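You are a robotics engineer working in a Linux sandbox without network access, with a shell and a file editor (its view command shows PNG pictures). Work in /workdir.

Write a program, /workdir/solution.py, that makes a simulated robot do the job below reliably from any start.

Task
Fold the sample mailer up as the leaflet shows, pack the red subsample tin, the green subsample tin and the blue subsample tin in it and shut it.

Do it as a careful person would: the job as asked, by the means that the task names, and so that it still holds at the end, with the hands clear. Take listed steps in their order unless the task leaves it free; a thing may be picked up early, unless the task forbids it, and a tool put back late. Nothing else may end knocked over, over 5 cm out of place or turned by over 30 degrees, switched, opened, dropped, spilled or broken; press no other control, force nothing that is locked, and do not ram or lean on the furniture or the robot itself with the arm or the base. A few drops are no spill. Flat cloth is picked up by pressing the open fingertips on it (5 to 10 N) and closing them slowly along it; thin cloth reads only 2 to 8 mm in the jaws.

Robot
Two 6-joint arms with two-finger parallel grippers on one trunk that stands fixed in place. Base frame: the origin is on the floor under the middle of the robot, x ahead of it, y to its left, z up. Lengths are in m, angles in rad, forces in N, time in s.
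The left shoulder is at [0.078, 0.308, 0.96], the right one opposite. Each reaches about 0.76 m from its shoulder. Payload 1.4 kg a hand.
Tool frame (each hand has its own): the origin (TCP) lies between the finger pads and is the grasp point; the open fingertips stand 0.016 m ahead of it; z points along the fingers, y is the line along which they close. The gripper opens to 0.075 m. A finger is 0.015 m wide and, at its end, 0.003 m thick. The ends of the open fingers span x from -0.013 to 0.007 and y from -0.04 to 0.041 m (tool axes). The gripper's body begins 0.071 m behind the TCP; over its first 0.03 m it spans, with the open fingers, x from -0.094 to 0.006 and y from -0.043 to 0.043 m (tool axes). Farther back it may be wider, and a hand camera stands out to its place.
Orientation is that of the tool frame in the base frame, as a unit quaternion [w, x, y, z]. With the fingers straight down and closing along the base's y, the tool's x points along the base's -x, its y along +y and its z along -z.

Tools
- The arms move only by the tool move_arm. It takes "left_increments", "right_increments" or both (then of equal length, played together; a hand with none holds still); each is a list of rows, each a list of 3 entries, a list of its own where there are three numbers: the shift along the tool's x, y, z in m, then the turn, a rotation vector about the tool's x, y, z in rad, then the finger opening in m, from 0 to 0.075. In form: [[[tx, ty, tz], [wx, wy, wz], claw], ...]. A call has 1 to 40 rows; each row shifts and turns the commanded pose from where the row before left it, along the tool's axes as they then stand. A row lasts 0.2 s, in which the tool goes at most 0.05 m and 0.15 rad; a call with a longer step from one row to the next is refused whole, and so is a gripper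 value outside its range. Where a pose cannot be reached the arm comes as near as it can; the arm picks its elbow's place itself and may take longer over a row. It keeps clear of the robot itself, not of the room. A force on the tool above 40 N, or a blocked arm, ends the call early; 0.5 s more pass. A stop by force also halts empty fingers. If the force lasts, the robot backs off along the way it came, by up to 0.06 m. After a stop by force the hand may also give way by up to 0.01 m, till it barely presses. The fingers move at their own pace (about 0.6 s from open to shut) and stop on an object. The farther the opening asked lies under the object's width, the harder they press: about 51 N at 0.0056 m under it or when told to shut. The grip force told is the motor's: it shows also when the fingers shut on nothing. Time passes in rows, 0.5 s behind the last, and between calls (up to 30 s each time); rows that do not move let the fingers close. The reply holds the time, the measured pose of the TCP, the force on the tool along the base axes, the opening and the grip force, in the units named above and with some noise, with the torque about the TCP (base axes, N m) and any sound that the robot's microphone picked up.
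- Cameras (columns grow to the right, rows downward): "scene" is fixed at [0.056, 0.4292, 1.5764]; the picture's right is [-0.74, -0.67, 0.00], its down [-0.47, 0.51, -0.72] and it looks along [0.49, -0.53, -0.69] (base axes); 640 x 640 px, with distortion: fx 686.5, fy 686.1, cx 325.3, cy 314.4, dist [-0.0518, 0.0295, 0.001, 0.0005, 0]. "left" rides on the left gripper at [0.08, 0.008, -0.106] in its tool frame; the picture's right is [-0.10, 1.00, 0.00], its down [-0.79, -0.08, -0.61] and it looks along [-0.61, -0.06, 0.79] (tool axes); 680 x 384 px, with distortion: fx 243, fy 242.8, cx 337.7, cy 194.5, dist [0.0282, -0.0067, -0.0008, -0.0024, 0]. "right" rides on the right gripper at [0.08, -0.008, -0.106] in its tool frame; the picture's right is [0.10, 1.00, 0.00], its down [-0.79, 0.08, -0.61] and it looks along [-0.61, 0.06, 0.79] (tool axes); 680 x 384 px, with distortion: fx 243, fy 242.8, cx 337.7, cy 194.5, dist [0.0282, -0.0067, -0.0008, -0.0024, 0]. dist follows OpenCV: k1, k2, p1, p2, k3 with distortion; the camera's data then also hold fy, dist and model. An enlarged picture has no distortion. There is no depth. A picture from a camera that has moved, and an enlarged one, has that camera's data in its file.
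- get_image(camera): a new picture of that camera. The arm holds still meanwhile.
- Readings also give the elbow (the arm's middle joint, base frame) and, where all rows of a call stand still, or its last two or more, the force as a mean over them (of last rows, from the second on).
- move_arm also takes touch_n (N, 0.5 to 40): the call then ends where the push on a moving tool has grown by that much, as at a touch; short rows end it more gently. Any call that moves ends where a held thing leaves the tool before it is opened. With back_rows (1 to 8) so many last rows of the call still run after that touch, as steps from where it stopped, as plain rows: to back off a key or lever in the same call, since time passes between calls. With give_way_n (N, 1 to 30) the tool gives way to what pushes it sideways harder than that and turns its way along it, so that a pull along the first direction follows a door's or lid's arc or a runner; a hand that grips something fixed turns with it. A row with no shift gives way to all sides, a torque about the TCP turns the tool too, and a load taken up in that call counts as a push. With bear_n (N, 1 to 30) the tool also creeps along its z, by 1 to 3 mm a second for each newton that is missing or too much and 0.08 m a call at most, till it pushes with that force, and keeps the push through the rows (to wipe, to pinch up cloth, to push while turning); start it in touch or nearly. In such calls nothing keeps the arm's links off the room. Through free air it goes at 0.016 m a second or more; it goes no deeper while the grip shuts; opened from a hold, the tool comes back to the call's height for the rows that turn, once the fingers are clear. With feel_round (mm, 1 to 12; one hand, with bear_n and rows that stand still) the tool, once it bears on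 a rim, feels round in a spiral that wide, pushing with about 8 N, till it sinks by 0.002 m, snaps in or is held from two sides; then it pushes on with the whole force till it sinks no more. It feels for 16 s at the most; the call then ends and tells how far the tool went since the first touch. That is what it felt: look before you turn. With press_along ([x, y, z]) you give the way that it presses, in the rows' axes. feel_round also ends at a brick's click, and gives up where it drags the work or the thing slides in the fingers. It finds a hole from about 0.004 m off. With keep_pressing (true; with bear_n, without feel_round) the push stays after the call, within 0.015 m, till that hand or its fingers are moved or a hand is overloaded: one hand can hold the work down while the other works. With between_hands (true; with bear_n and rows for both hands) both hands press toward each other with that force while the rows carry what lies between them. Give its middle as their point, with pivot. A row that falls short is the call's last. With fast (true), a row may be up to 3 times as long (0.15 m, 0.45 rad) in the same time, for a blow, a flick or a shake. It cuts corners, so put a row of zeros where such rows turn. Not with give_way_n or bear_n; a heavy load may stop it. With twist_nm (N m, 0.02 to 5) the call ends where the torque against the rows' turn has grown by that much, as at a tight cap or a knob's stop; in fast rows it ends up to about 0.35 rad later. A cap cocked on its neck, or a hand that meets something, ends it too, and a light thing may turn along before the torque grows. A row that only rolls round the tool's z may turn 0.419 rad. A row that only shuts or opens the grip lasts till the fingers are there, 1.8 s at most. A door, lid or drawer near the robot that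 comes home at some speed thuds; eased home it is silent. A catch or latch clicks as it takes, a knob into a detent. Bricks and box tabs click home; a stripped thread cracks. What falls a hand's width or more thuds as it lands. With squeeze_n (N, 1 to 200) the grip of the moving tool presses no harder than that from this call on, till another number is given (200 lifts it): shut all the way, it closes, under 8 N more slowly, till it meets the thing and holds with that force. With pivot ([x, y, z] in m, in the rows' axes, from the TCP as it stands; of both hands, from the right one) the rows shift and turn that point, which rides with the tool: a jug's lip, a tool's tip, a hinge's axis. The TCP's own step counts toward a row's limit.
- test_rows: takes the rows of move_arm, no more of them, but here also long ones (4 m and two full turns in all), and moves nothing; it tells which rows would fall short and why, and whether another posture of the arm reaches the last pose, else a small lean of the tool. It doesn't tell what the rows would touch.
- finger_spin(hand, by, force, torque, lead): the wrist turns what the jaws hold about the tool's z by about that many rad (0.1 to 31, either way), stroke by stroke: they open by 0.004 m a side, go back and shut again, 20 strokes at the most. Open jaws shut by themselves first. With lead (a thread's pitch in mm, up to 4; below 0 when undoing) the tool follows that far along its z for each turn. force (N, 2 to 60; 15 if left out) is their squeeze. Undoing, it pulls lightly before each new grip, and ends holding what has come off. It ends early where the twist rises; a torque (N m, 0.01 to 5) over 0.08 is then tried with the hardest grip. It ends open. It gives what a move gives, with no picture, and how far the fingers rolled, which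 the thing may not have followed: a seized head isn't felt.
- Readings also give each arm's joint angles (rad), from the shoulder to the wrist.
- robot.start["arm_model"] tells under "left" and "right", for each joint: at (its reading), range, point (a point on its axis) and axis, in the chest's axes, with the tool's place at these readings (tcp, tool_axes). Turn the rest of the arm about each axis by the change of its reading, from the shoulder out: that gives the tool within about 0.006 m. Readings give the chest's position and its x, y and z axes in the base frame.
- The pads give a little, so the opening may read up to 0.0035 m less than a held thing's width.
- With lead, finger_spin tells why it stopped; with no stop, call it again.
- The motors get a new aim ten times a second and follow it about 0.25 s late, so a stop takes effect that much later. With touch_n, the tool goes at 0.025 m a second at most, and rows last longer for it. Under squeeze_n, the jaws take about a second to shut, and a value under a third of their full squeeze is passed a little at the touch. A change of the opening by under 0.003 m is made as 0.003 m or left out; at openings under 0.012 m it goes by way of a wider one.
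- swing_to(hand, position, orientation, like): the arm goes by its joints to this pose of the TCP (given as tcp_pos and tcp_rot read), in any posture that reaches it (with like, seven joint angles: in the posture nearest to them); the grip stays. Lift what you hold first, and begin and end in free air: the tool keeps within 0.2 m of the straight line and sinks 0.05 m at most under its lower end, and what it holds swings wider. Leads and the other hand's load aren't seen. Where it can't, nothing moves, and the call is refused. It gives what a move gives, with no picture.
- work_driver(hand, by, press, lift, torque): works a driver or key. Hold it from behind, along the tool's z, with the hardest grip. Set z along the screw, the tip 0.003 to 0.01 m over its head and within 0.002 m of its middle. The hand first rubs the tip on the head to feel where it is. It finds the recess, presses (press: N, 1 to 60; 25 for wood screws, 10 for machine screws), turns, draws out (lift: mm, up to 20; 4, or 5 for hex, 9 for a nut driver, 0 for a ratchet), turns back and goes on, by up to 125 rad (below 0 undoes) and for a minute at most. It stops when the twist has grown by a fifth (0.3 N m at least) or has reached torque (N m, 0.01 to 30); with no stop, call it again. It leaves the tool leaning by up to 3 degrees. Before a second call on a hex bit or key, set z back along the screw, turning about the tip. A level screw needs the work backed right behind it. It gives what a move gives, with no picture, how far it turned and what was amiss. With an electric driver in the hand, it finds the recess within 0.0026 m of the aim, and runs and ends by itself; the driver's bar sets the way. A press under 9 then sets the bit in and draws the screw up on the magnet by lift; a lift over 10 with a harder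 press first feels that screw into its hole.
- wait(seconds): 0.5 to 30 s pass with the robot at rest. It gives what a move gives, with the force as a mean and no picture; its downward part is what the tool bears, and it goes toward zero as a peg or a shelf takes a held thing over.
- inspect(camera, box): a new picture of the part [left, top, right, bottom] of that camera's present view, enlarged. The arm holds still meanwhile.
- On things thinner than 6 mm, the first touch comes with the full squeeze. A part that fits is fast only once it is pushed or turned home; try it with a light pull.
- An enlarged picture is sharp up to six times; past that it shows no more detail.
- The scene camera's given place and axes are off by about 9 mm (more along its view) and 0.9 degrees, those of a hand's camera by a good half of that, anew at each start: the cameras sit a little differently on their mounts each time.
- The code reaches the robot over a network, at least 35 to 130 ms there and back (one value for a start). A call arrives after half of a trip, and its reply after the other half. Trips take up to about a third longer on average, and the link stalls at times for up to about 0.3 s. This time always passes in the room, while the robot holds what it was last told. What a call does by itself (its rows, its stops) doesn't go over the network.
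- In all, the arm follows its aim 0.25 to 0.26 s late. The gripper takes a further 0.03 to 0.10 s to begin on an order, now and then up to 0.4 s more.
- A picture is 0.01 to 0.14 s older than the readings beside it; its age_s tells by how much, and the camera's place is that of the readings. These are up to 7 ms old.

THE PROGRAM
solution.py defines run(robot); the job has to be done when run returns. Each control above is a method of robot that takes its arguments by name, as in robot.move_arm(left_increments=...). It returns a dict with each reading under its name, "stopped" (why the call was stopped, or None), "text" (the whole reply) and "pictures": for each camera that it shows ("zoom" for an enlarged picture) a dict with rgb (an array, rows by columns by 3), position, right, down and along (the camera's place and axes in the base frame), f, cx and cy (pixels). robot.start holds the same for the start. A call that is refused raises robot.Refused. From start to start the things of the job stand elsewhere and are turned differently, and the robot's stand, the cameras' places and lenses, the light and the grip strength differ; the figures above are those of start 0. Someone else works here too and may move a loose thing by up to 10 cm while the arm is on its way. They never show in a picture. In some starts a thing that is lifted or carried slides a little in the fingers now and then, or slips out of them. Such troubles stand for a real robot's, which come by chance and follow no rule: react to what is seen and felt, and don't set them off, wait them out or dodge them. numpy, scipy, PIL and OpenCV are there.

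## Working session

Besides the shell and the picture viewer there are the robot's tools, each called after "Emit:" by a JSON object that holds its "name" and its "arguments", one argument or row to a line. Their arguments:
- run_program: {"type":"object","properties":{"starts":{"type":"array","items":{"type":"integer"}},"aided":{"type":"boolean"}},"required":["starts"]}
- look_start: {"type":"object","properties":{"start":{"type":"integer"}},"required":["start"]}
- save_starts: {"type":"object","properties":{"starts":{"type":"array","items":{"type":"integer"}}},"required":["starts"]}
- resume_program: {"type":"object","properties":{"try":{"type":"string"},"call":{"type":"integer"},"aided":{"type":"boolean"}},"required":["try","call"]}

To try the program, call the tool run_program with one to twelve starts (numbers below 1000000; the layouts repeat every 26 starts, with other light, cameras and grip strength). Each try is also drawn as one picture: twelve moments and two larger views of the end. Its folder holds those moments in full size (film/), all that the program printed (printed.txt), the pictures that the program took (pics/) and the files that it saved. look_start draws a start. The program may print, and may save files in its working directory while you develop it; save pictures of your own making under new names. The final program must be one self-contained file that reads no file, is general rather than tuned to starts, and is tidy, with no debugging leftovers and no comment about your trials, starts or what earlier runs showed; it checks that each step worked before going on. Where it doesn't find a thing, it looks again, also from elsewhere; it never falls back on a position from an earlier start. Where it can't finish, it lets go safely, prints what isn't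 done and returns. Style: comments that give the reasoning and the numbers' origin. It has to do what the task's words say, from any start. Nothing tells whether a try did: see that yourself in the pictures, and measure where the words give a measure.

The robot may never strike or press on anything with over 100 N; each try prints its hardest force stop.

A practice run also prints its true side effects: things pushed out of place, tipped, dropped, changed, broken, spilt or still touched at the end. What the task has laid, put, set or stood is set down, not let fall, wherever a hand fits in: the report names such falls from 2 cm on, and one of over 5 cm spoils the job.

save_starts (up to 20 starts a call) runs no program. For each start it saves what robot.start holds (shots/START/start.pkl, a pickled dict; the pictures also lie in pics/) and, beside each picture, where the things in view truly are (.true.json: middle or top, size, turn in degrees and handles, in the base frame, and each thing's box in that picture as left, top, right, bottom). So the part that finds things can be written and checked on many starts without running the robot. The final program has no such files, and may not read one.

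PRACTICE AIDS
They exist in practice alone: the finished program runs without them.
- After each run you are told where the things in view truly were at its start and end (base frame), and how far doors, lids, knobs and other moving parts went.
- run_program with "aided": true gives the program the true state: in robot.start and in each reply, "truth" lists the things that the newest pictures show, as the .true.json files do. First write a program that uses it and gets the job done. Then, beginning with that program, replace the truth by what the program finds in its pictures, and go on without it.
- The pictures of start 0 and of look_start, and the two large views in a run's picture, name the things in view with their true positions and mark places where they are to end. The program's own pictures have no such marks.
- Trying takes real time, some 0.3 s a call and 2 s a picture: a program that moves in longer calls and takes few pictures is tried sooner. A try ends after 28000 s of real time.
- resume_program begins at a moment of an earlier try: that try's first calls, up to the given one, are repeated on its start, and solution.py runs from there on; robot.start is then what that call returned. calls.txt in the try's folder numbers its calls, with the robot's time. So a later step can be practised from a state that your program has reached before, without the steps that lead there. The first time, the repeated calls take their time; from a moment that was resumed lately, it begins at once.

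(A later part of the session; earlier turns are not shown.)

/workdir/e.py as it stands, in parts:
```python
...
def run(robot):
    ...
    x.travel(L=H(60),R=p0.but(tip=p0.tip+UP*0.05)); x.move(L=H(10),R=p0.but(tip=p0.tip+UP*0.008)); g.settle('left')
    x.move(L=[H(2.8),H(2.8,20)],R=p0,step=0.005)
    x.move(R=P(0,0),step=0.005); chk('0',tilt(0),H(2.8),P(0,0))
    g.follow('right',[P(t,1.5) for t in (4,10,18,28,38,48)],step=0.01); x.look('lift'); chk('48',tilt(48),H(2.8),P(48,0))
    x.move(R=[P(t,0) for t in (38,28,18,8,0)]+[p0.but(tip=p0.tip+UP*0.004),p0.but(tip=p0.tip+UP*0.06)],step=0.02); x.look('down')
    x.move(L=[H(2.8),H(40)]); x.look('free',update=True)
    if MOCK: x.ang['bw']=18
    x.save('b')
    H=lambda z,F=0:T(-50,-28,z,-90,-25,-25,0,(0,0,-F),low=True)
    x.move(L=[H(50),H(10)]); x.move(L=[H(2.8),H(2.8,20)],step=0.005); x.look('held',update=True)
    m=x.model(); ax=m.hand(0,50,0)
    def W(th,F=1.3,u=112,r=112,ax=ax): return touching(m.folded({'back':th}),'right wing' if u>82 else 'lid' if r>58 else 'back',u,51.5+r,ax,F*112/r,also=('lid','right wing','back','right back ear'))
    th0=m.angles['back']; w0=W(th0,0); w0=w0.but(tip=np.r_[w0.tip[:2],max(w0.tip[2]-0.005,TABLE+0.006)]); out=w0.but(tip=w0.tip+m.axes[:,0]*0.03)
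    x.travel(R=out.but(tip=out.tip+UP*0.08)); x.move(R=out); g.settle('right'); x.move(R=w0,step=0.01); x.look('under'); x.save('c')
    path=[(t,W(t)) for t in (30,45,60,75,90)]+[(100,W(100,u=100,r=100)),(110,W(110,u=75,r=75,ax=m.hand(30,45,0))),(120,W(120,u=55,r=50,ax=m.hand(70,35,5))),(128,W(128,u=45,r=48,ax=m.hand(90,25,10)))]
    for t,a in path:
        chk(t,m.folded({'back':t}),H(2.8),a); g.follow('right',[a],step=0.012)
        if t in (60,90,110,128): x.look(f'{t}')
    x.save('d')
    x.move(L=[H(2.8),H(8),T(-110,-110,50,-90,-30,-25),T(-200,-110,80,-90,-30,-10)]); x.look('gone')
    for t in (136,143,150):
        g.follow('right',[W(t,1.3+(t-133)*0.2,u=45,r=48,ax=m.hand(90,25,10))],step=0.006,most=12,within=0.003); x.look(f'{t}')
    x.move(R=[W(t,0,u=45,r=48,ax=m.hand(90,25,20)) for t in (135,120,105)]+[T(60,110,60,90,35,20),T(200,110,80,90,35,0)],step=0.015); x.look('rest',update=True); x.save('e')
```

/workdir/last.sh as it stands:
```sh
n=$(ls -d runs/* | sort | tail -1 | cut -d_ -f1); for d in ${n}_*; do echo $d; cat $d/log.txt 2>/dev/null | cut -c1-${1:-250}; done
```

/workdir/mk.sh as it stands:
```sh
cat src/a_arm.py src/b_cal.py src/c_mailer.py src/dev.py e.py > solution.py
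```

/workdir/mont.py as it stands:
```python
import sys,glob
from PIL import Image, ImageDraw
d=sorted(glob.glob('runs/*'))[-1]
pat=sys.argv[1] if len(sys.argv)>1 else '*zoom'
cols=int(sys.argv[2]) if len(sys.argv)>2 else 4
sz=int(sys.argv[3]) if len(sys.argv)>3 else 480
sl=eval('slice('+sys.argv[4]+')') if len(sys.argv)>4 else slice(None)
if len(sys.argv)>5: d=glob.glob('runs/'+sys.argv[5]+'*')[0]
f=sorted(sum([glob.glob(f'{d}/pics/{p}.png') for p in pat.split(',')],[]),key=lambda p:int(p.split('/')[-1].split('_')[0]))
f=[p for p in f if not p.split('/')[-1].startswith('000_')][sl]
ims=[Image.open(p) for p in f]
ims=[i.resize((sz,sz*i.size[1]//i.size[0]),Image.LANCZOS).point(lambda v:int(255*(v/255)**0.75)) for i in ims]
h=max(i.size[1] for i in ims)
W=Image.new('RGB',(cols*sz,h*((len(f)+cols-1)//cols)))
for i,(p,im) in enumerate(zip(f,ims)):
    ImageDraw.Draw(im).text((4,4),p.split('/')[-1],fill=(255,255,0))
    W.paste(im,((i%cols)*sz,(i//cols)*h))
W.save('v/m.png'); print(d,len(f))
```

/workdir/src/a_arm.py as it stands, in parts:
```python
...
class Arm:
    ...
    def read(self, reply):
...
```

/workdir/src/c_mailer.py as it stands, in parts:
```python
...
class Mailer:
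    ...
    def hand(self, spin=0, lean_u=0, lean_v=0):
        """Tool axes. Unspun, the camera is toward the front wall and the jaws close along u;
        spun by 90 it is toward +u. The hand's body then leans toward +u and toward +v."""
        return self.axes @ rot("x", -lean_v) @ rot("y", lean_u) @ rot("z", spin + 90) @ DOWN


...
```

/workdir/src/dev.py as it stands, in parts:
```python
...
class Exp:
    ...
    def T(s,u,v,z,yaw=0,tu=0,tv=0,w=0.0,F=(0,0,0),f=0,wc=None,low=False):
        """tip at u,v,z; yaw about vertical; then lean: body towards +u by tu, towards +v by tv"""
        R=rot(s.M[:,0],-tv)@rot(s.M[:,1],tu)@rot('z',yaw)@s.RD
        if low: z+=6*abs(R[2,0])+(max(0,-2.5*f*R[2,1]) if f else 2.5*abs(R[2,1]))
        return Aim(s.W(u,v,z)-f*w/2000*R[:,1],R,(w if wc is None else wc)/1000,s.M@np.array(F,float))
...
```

View /workdir/v/leaf.png

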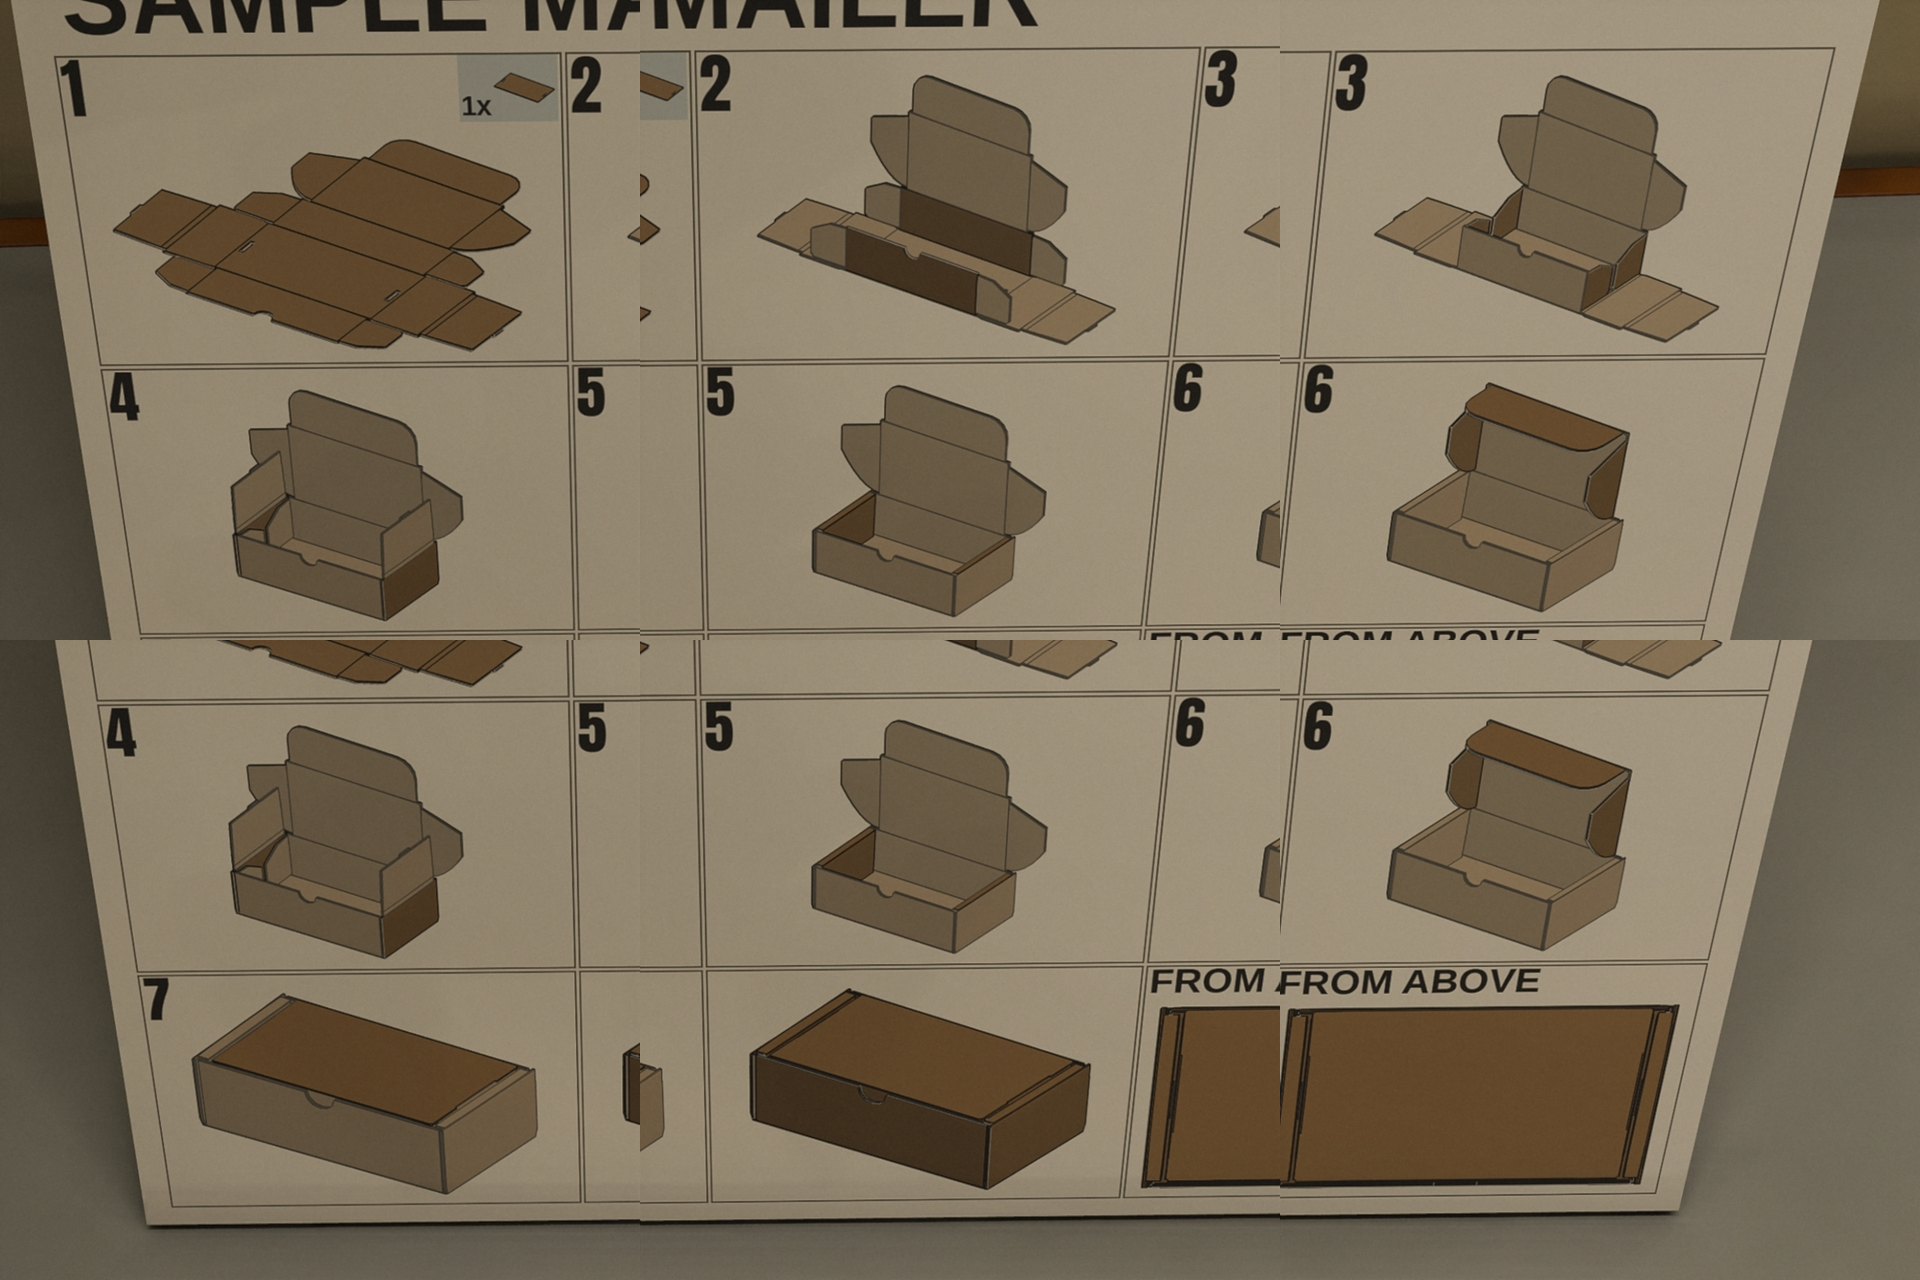

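View /workdir/v/rect.png

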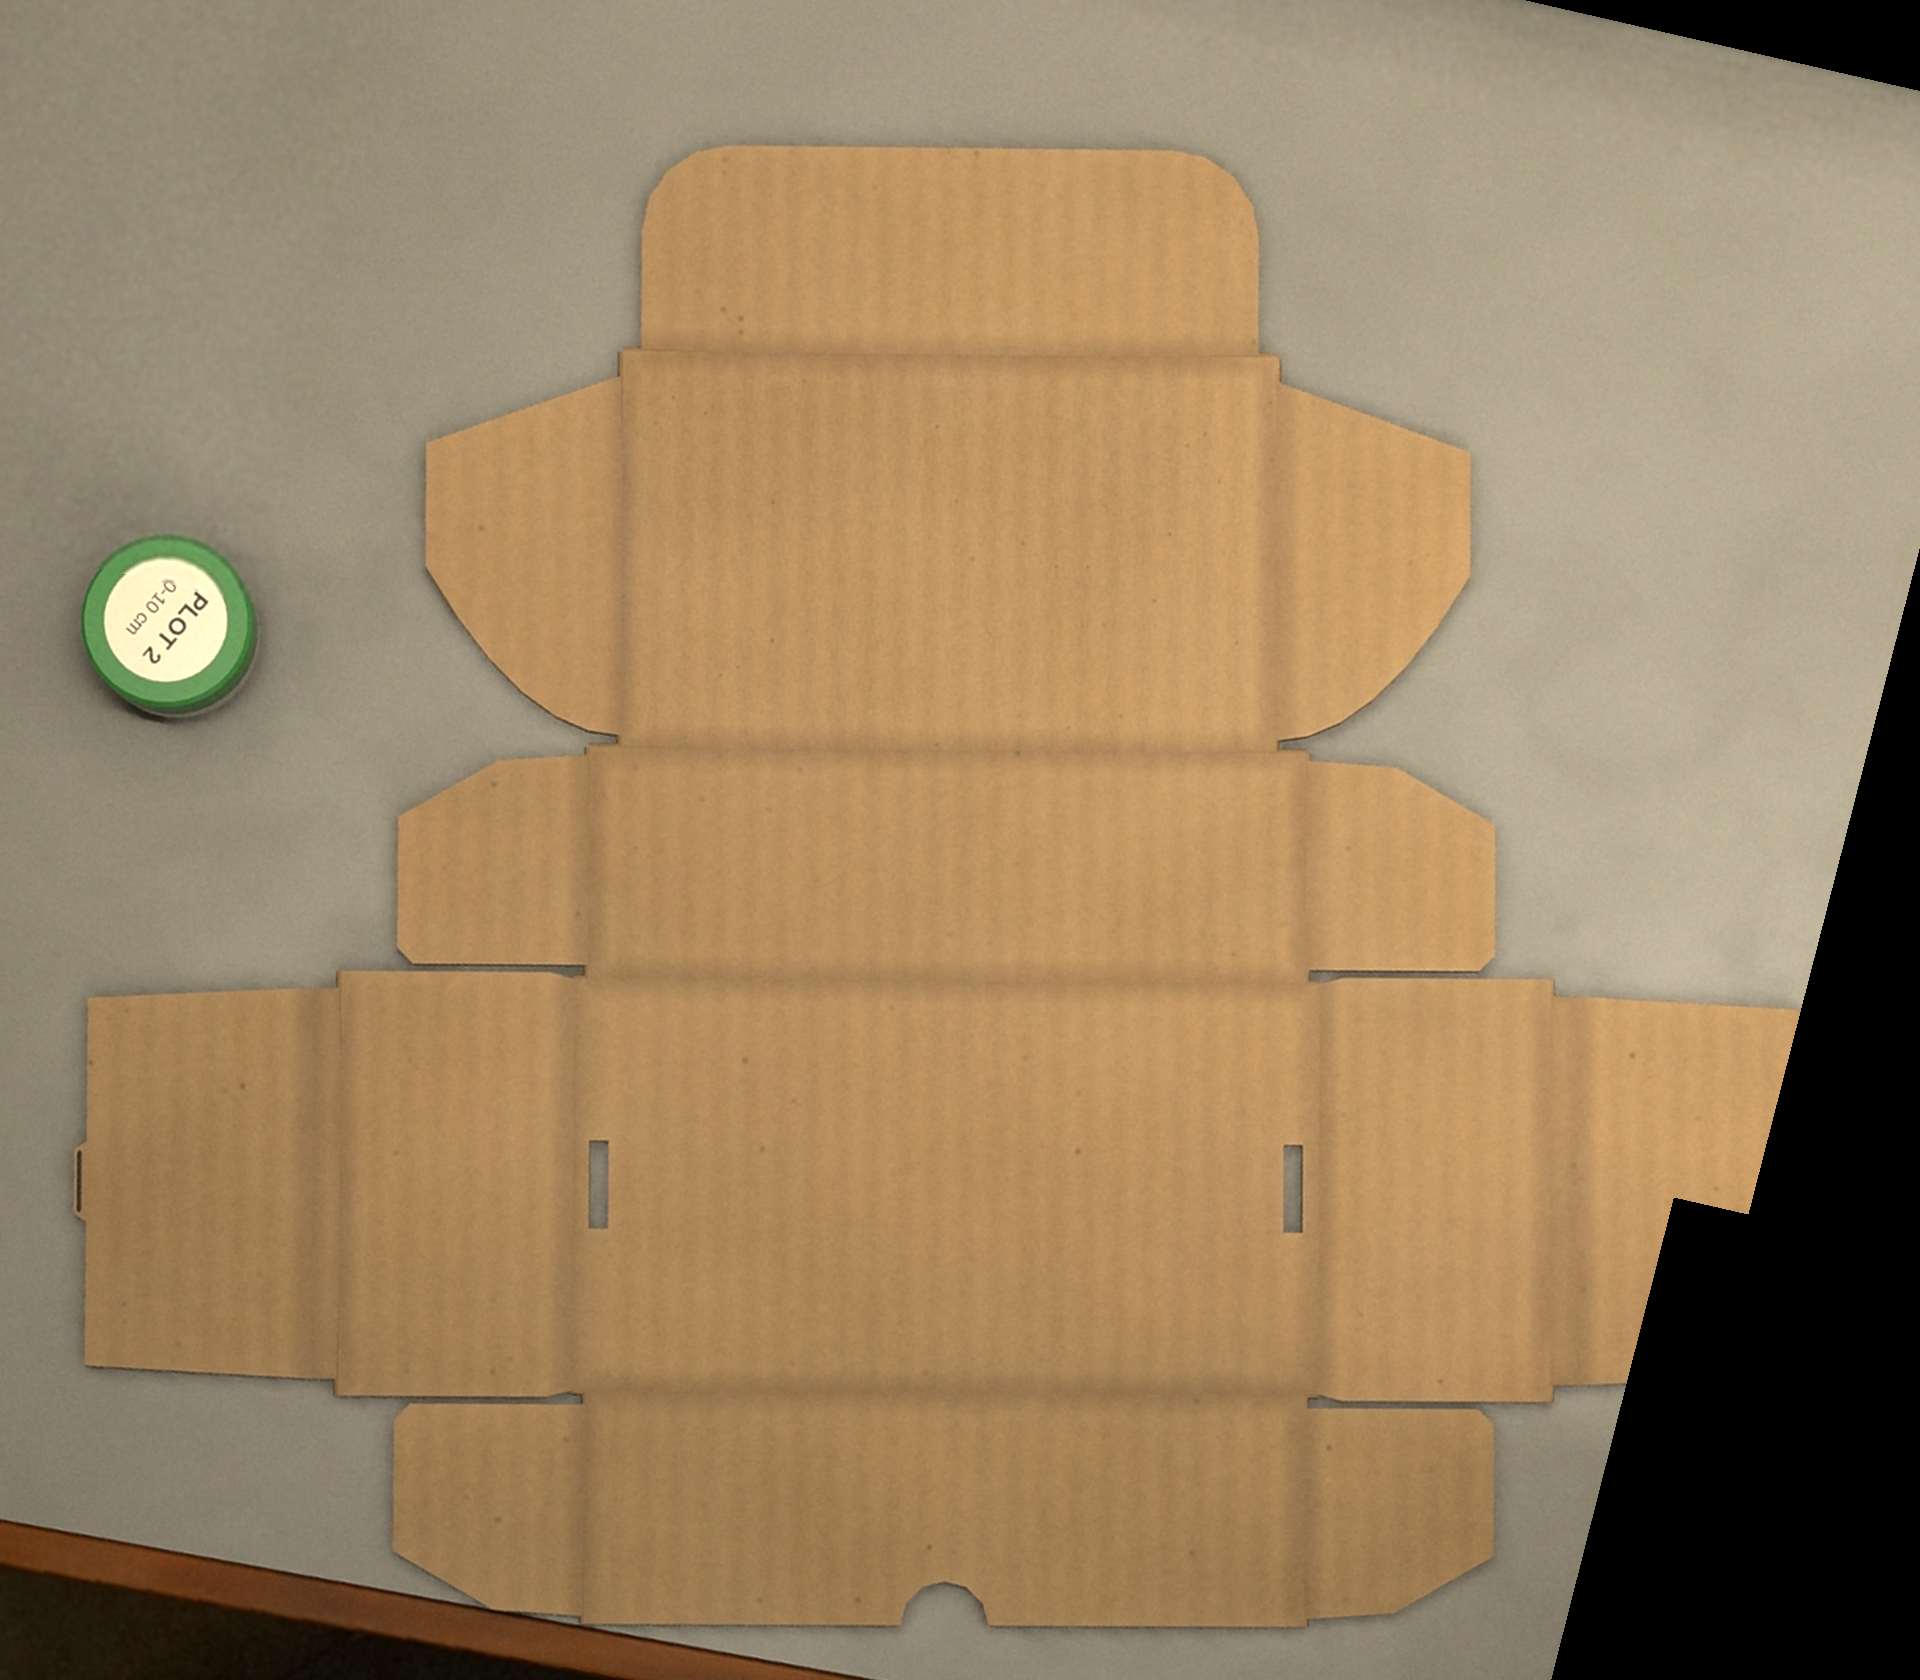

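View /workdir/v/hand.png

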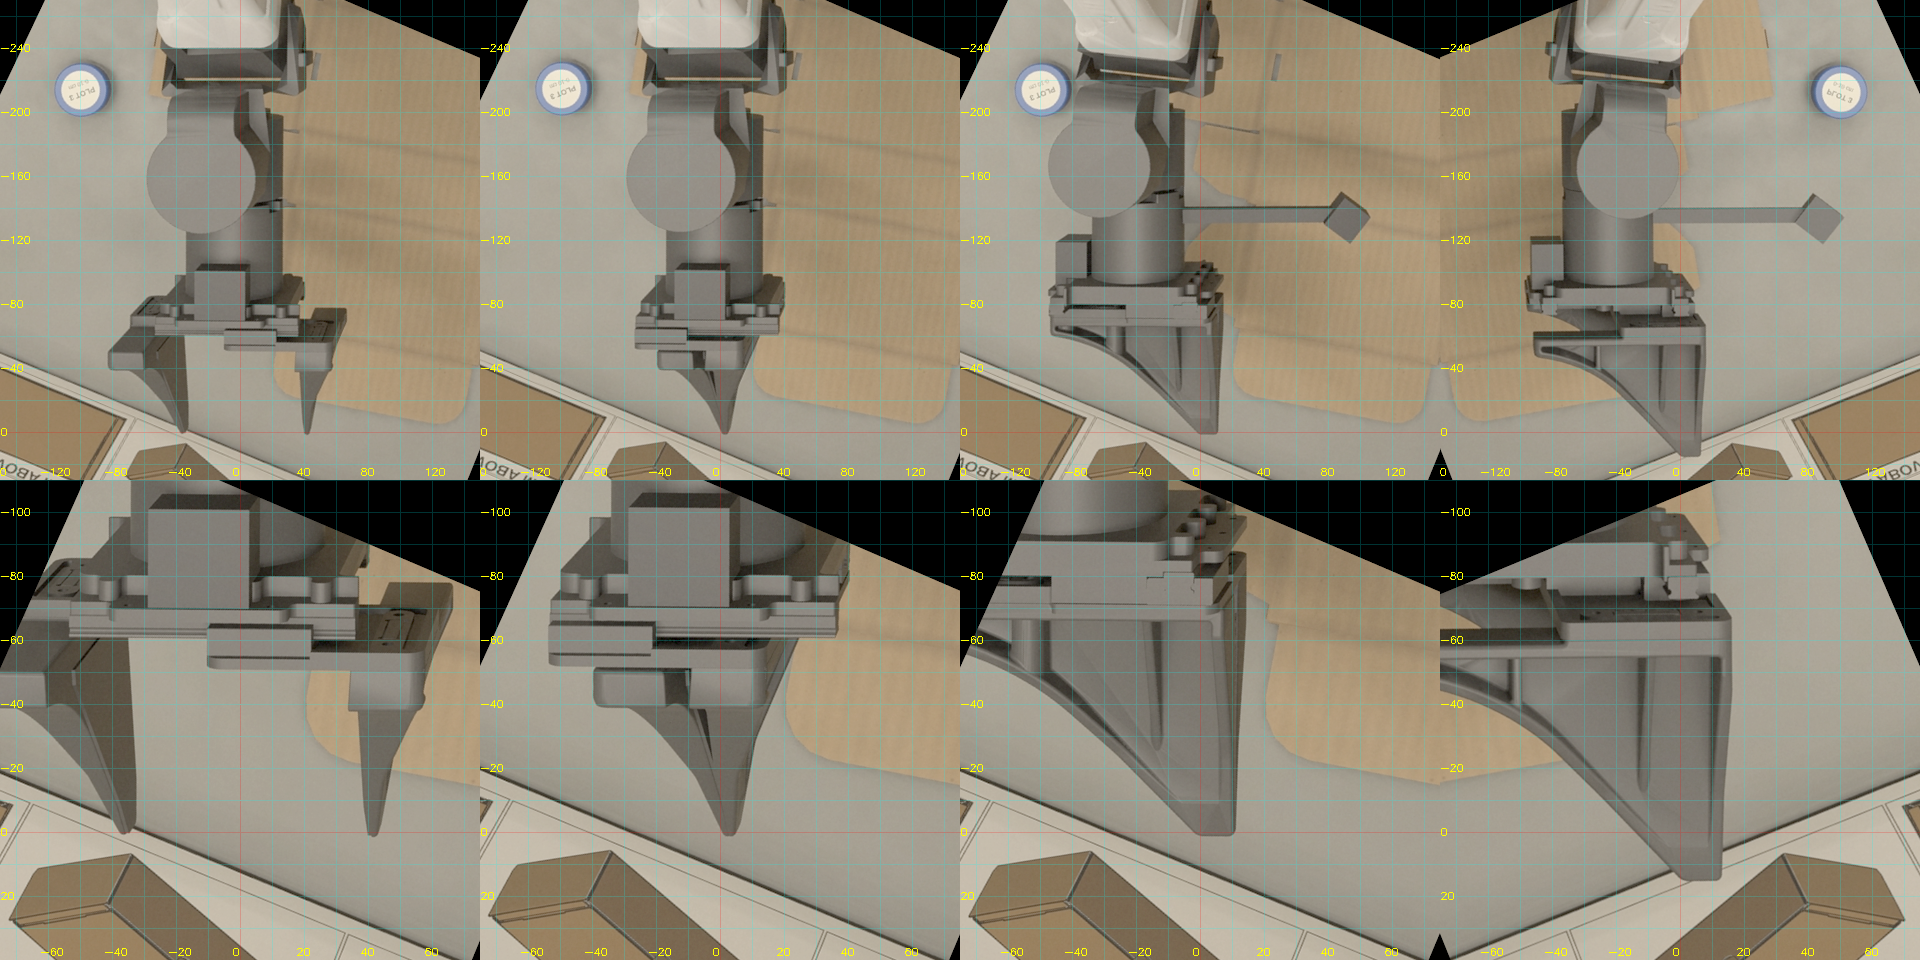

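```bash
cd /workdir && python3 - <<'E'
s=open('e.py').read()
s=s.replace("ax=m.hand(0,50,0)","ax=m.hand(0,50,-22)")
s=s.replace("path=[(t,W(t)) for t in (30,45,60,75,90)]+[(100,W(100,u=100,r=100))","path=[(t,W(t,ax=m.hand(0,50,l))) for t,l in ((30,-20),(45,-15),(60,-8),(75,0),(90,0))]+[(100,W(100,u=100,r=100,ax=m.hand(0,50,0)))")
open('e.py','w').write(s)
E
sh mk.sh; python3 mock.py 14
```

```text
   0 L.tip/back 0, R.tip/front 0, R.fing/front 1
   48 L.tip/back 0, R.tip/front 0
   30 L.tip/base 0, R.fing/right wing 0
   45 L.tip/base 0, R.fing/right wing 0
   60 L.tip/base 0, R.fing/right wing 0
   75 L.tip/base 0, R.tip/right wing 0, R.fing/right wing 2
   90 L.tip/base 0, R.tip/right wing 0, R.fing/right wing 2
   100 L.tip/base 0, R.tip/right wing 0, R.fing/right wing 2
   110 L.tip/base 0, R.tip/lid 0, R.fing/right wing 5, R.body/right wing 4
   120 L.tip/base 0, R.tip/back 0, R.body/lid 2, R.body/right wing 2
   128 L.tip/base 0, L.body/lid X9, L.body/tuck X12, L.body/left wing X3, L.wrist/lid 1, L.wrist/tuck X8, R.tip/back 0
14 call 54 the right hand cannot reach [ 0.456 -0.084  0.789] [36]
```

```bash
cd /workdir && python3 - <<'E'
s=open('e.py').read()
s=s.replace("T(-50,-28,z,-90,-25,-25,0,","T(-72,-25,z,-90,-45,-20,0,")
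s=s.replace("ax=m.hand(90,25,20))","ax=m.hand(90,25,10))").replace("T(60,110,60,90,35,20),T(200,110,80,90,35,0)","T(60,80,60,90,35,10),T(200,90,80,90,35,0)")
s=s.replace("T(-110,-110,50,-90,-30,-25),T(-200,-110,80,-90,-30,-10)","T(-130,-60,40,-90,-45,-20),T(-200,-80,80,-90,-30,-10)")
open('e.py','w').write(s)
E
sh mk.sh; python3 mock.py 14
```

```text
   0 L.tip/back 0, R.tip/front 0, R.fing/front 1
   48 L.tip/back 0, R.tip/front 0
   30 L.tip/base 0, R.fing/right wing 0
   45 L.tip/base 0, R.fing/right wing 0
   60 L.tip/base 0, R.fing/right wing 0
   75 L.tip/base 0, R.tip/right wing 0, R.fing/right wing 2
   90 L.tip/base 0, R.tip/right wing 0, R.fing/right wing 2
   100 L.tip/base 0, R.tip/right wing 0, R.fing/right wing 2
   110 L.tip/base 0, R.tip/lid 0, R.fing/right wing 5, R.body/right wing 4
   120 L.tip/base 0, L.body/lid X1, L.body/tuck X3, L.body/left wing 0, R.tip/back 0, R.body/lid 2, R.body/right wing 2
   128 L.tip/base 0, L.fing/lid 6, L.body/lid X22, L.body/tuck X27, L.body/left wing X20, L.wrist/left wing X7, R.tip/back 0
14 ok 55 88
```

Emit:
{"name": "run_program", "arguments": {
  "starts": [14],
  "aided": true
}}

```text
start 14: the program ran to its end; ended at 99 s after 84 calls; force stops 0; side effects: none; picture: runs/033_start14/film.png
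truly, at the start (base frame, m): sample mailer middle [0.415, -0.036, 0.741], turned -94.0 degrees; subsample tin middle [0.647, 0.247, 0.749], turned -32.0 degrees; sample mailer inside top [0.419, -0.037, 0.743], turned -94.0 degrees; subsample tin middle [0.669, 0.095, 0.749], turned 157.0 degrees; subsample tin middle [0.541, -0.316, 0.749], turned -140.0 degrees; sample mailer right front ear middle [0.329, -0.143, 0.741], turned to -0.0 degrees (shut 90.0, open 0.0); sample mailer right wall top middle [0.405, -0.191, 0.741], turned to -0.0 degrees (shut 90.0, open 0.0); sample mailer right outer wall middle [0.407, -0.158, 0.741], turned to -0.0 degrees (shut 90.0, open 0.0); sample mailer right inner wall middle [0.402, -0.222, 0.741], turned to -0.0 degrees (shut 90.0, open 0.0); sample mailer right back ear middle [0.486, -0.154, 0.741], turned to 0.0 degrees (shut 90.0, open 0.0); sample mailer front wall middle [0.335, -0.031, 0.741], turned to -0.0 degrees (shut 90.0, open 0.0); sample mailer back wall middle [0.496, -0.042, 0.741], turned to -0.0 degrees (shut 90.0, open 0.0); sample mailer right lid wing middle [0.568, -0.15, 0.741], turned to 0.0 degrees (shut 90.0, open 0.0); sample mailer left front ear middle [0.344, 0.081, 0.741], turned to -0.0 degrees (shut 90.0, open 0.0); sample mailer lid middle [0.574, -0.047, 0.741], turned to -0.0 degrees (shut 90.0, open 0.0); sample mailer left outer wall middle [0.423, 0.086, 0.741], turned to -0.0 degrees (shut 90.0, open 0.0)
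truly, at the end (base frame, m): sample mailer middle [0.418, -0.034, 0.741], turned -91.0 degrees; subsample tin middle [0.647, 0.247, 0.749], turned -32.0 degrees; sample mailer inside top [0.422, -0.034, 0.743], turned -91.0 degrees; subsample tin middle [0.669, 0.095, 0.749], turned 157.0 degrees; subsample tin middle [0.541, -0.316, 0.749], turned -140.0 degrees; sample mailer left inner wall middle [0.422, 0.152, 0.742], turned to -0.0 degrees (shut 90.0, open 0.0); sample mailer right inner wall middle [0.413, -0.22, 0.742], turned to -0.0 degrees (shut 90.0, open 0.0); sample mailer left front ear middle [0.342, 0.081, 0.745], turned to 0.4 degrees (shut 90.0, open 0.0); sample mailer left wall top middle [0.422, 0.121, 0.742], turned to -0.0 degrees (shut 90.0, open 0.0); sample mailer right wall top middle [0.414, -0.189, 0.742], turned to -0.0 degrees (shut 90.0, open 0.0); sample mailer right back ear middle [0.494, -0.148, 0.742], turned to 0.1 degrees (shut 90.0, open 0.0); sample mailer left outer wall middle [0.421, 0.089, 0.742], turned to 0.2 degrees (shut 90.0, open 0.0); sample mailer right outer wall middle [0.414, -0.156, 0.742], turned to 0.0 degrees (shut 90.0, open 0.0); sample mailer right lid wing middle [0.575, -0.141, 0.742], turned to -0.1 degrees (shut 90.0, open 0.0); sample mailer left back ear middle [0.499, 0.077, 0.742], turned to 0.3 degrees (shut 90.0, open 0.0); sample mailer right front ear middle [0.336, -0.144, 0.745], turned to 0.0 degrees (shut 90.0, open 0.0)
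truly, parts that move: sample mailer right front ear turns from 90 (shut) to 0 (open) degrees: -0 at the start, -0 to -0 on the way, 0 at the end; sample mailer right wall top turns from 90 (shut) to 0 (open) degrees: -0 at the start, -0 to -0 on the way, -0 at the end; sample mailer right outer wall turns from 90 (shut) to 0 (open) degrees: -0 at the start, -0 to 0.6 on the way, 0 at the end; sample mailer right inner wall turns from 90 (shut) to 0 (open) degrees: -0 at the start, -0 to -0 on the way, -0 at the end; sample mailer right back ear turns from 90 (shut) to 0 (open) degrees: 0 at the start, 0 to 0.1 on the way, 0.1 at the end; sample mailer front wall turns from 90 (shut) to 0 (open) degrees: -0 at the start, -0 to 46.7 on the way, 6.3 at the end; sample mailer back wall turns from 90 (shut) to 0 (open) degrees: -0 at the start, -0 to 15.9 on the way, 0.1 at the end; sample mailer right lid wing turns from 90 (shut) to 0 (open) degrees: 0 at the start, -0.1 to 0 on the way, -0.1 at the end
```

```bash
cd /workdir && sh last.sh; python3 mont.py '*zoom' 4 450
```

```text
runs/033_start14
start 14 True
sq | r e[-5 1 0] w61.8 g13 F[1 -5 20] P[-0.0 0.0 -20.0]
crack | r e[-5 -0 -0] w57.6 g10 F[3 -9 22] P[-0.0 -0.0 -20.0] | M[415, -36, 741] -94 t0 fw=47
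re | r e[0 -5 1] w74.6 g0 F[-4 4 0] P[0.0 0.0 0.0] | M[416, -37, 742] -94 t0 fw=19
SAVE a 11
lift | l e[1 -3 -3] w36.0 g0 F[-0 1 22] P[0.0 -0.0 -20.0] | r e[-1 -3 -3] w0.0 g39 F[2 -5 -0] P[-1.1 -0.3 -1.2] | M[416, -37, 742] -94 t0 fw=20
down | l e[1 -4 -3] w36.0 g0 F[0 2 23] P[0.0 -0.0 -20.0] | r e[-0 4 5] w0.0 g39 F[1 -1 -4] P[0.0 0.0 0.0] | M[416, -37, 742] -94 t1 fw=6
free | l e[1 3 5] w36.0 g0 F[1 -1 -2] P[0.0 0.0 0.0] | r e[1 2 4] w0.0 g40 F[0 -1 -4] P[0.0 0.0 0.0] | M[416, -37, 742] -94 t1 fw=6
SAVE b 32
STOPPED stopped in row 10 (left hand): the arm was blocked (hand on something outside); the commanded pose is now the measured one
held | l e[0 0 0] w0.0 g40 F[-1 0 3] P[0.2 0.1 -20.1] | r e[0 3 4] w0.0 g39 F[0 1 -1] P[0.0 0.0 0.0] | M[416, -37, 741] -94 t0 fw=6
under | l e[1 1 1] w0.0 g39 F[0 0 2] P[0.2 0.1 -20.1] | r e[9 -0 -3] w0.0 g39 F[2 10 -3] P[0.0 0.0 0.0] | M[418, -34, 741] -91 t0 fw=6
SAVE c 41
60 | l e[2 1 1] w0.0 g39 F[-1 0 3] P[0.2 0.1 -20.1] | r e[3 -5 -1] w0.0 g39 F[1 -1 -3] P[-0.1 5.1 0.9] | M[418, -34, 741] -91 t0 fw=6
90 | l e[2 0 1] w0.0 g39 F[-1 0 5] P[0.2 0.1 -20.1] | r e[4 -7 -5] w0.0 g39 F[2 5 -1] P[0.2 4.6 0.8] | M[418, -34, 741] -91 t0 fw=6
110 | l e[2 0 1] w0.0 g39 F[-0 -0 3] P[0.2 0.1 -20.1] | r e[6 -12 -10] w0.0 g39 F[-0 6 -2] P[-0.8 4.0 0.4] | M[418, -34, 741] -91 t0 fw=6
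128 | l e[2 0 1] w0.0 g39 F[-0 -0 3] P[0.2 0.1 -20.1] | r e[9 -15 -10] w0.0 g39 F[0 -1 2] P[-2.2 3.0 -0.5] | M[418, -34, 741] -91 t0 fw=6
SAVE d 68
gone | l e[3 -1 -2] w0.0 g39 F[1 -1 -3] P[0.0 0.0 0.0] | r e[9 -15 -10] w0.0 g39 F[1 -2 2] P[-2.2 3.0 -0.5] | M[418, -34, 741] -91 t0 fw=6
136 | l e[-0 -6 -4] w0.0 g40 F[1 -0 -3] P[0.0 0.0 0.0] | r e[10 -18 -14] w0.0 g39 F[1 2 -2] P[-4.3 7.7 0.0] | M[418, -34, 741] -91 t0 fw=6
143 | l e[-0 -6 -3] w0.0 g39 F[0 -0 -3] P[0.0 0.0 0.0] | r e[13 -28 -15] w0.0 g40 F[0 2 1] P[-4.1 6.3 -3.5] | M[418, -34, 741] -91 t0 fw=6
150 | l e[-0 -5 -3] w0.0 g39 F[1 -1 -3] P[0.0 0.0 0.0] | r e[14 -27 -16] w0.0 g39 F[-1 1 0] P[-4.0 5.4 -6.5] | M[418, -34, 741] -91 t0 fw=6
rest | l e[-0 -5 -3] w0.0 g40 F[2 -0 -3] P[0.0 0.0 0.0] | r e[9 1 -6] w0.0 g40 F[-0 10 -1] P[0.0 0.0 0.0] | M[418, -34, 741] -91 t0
SAVE e 84
runs/033_start14 16
```

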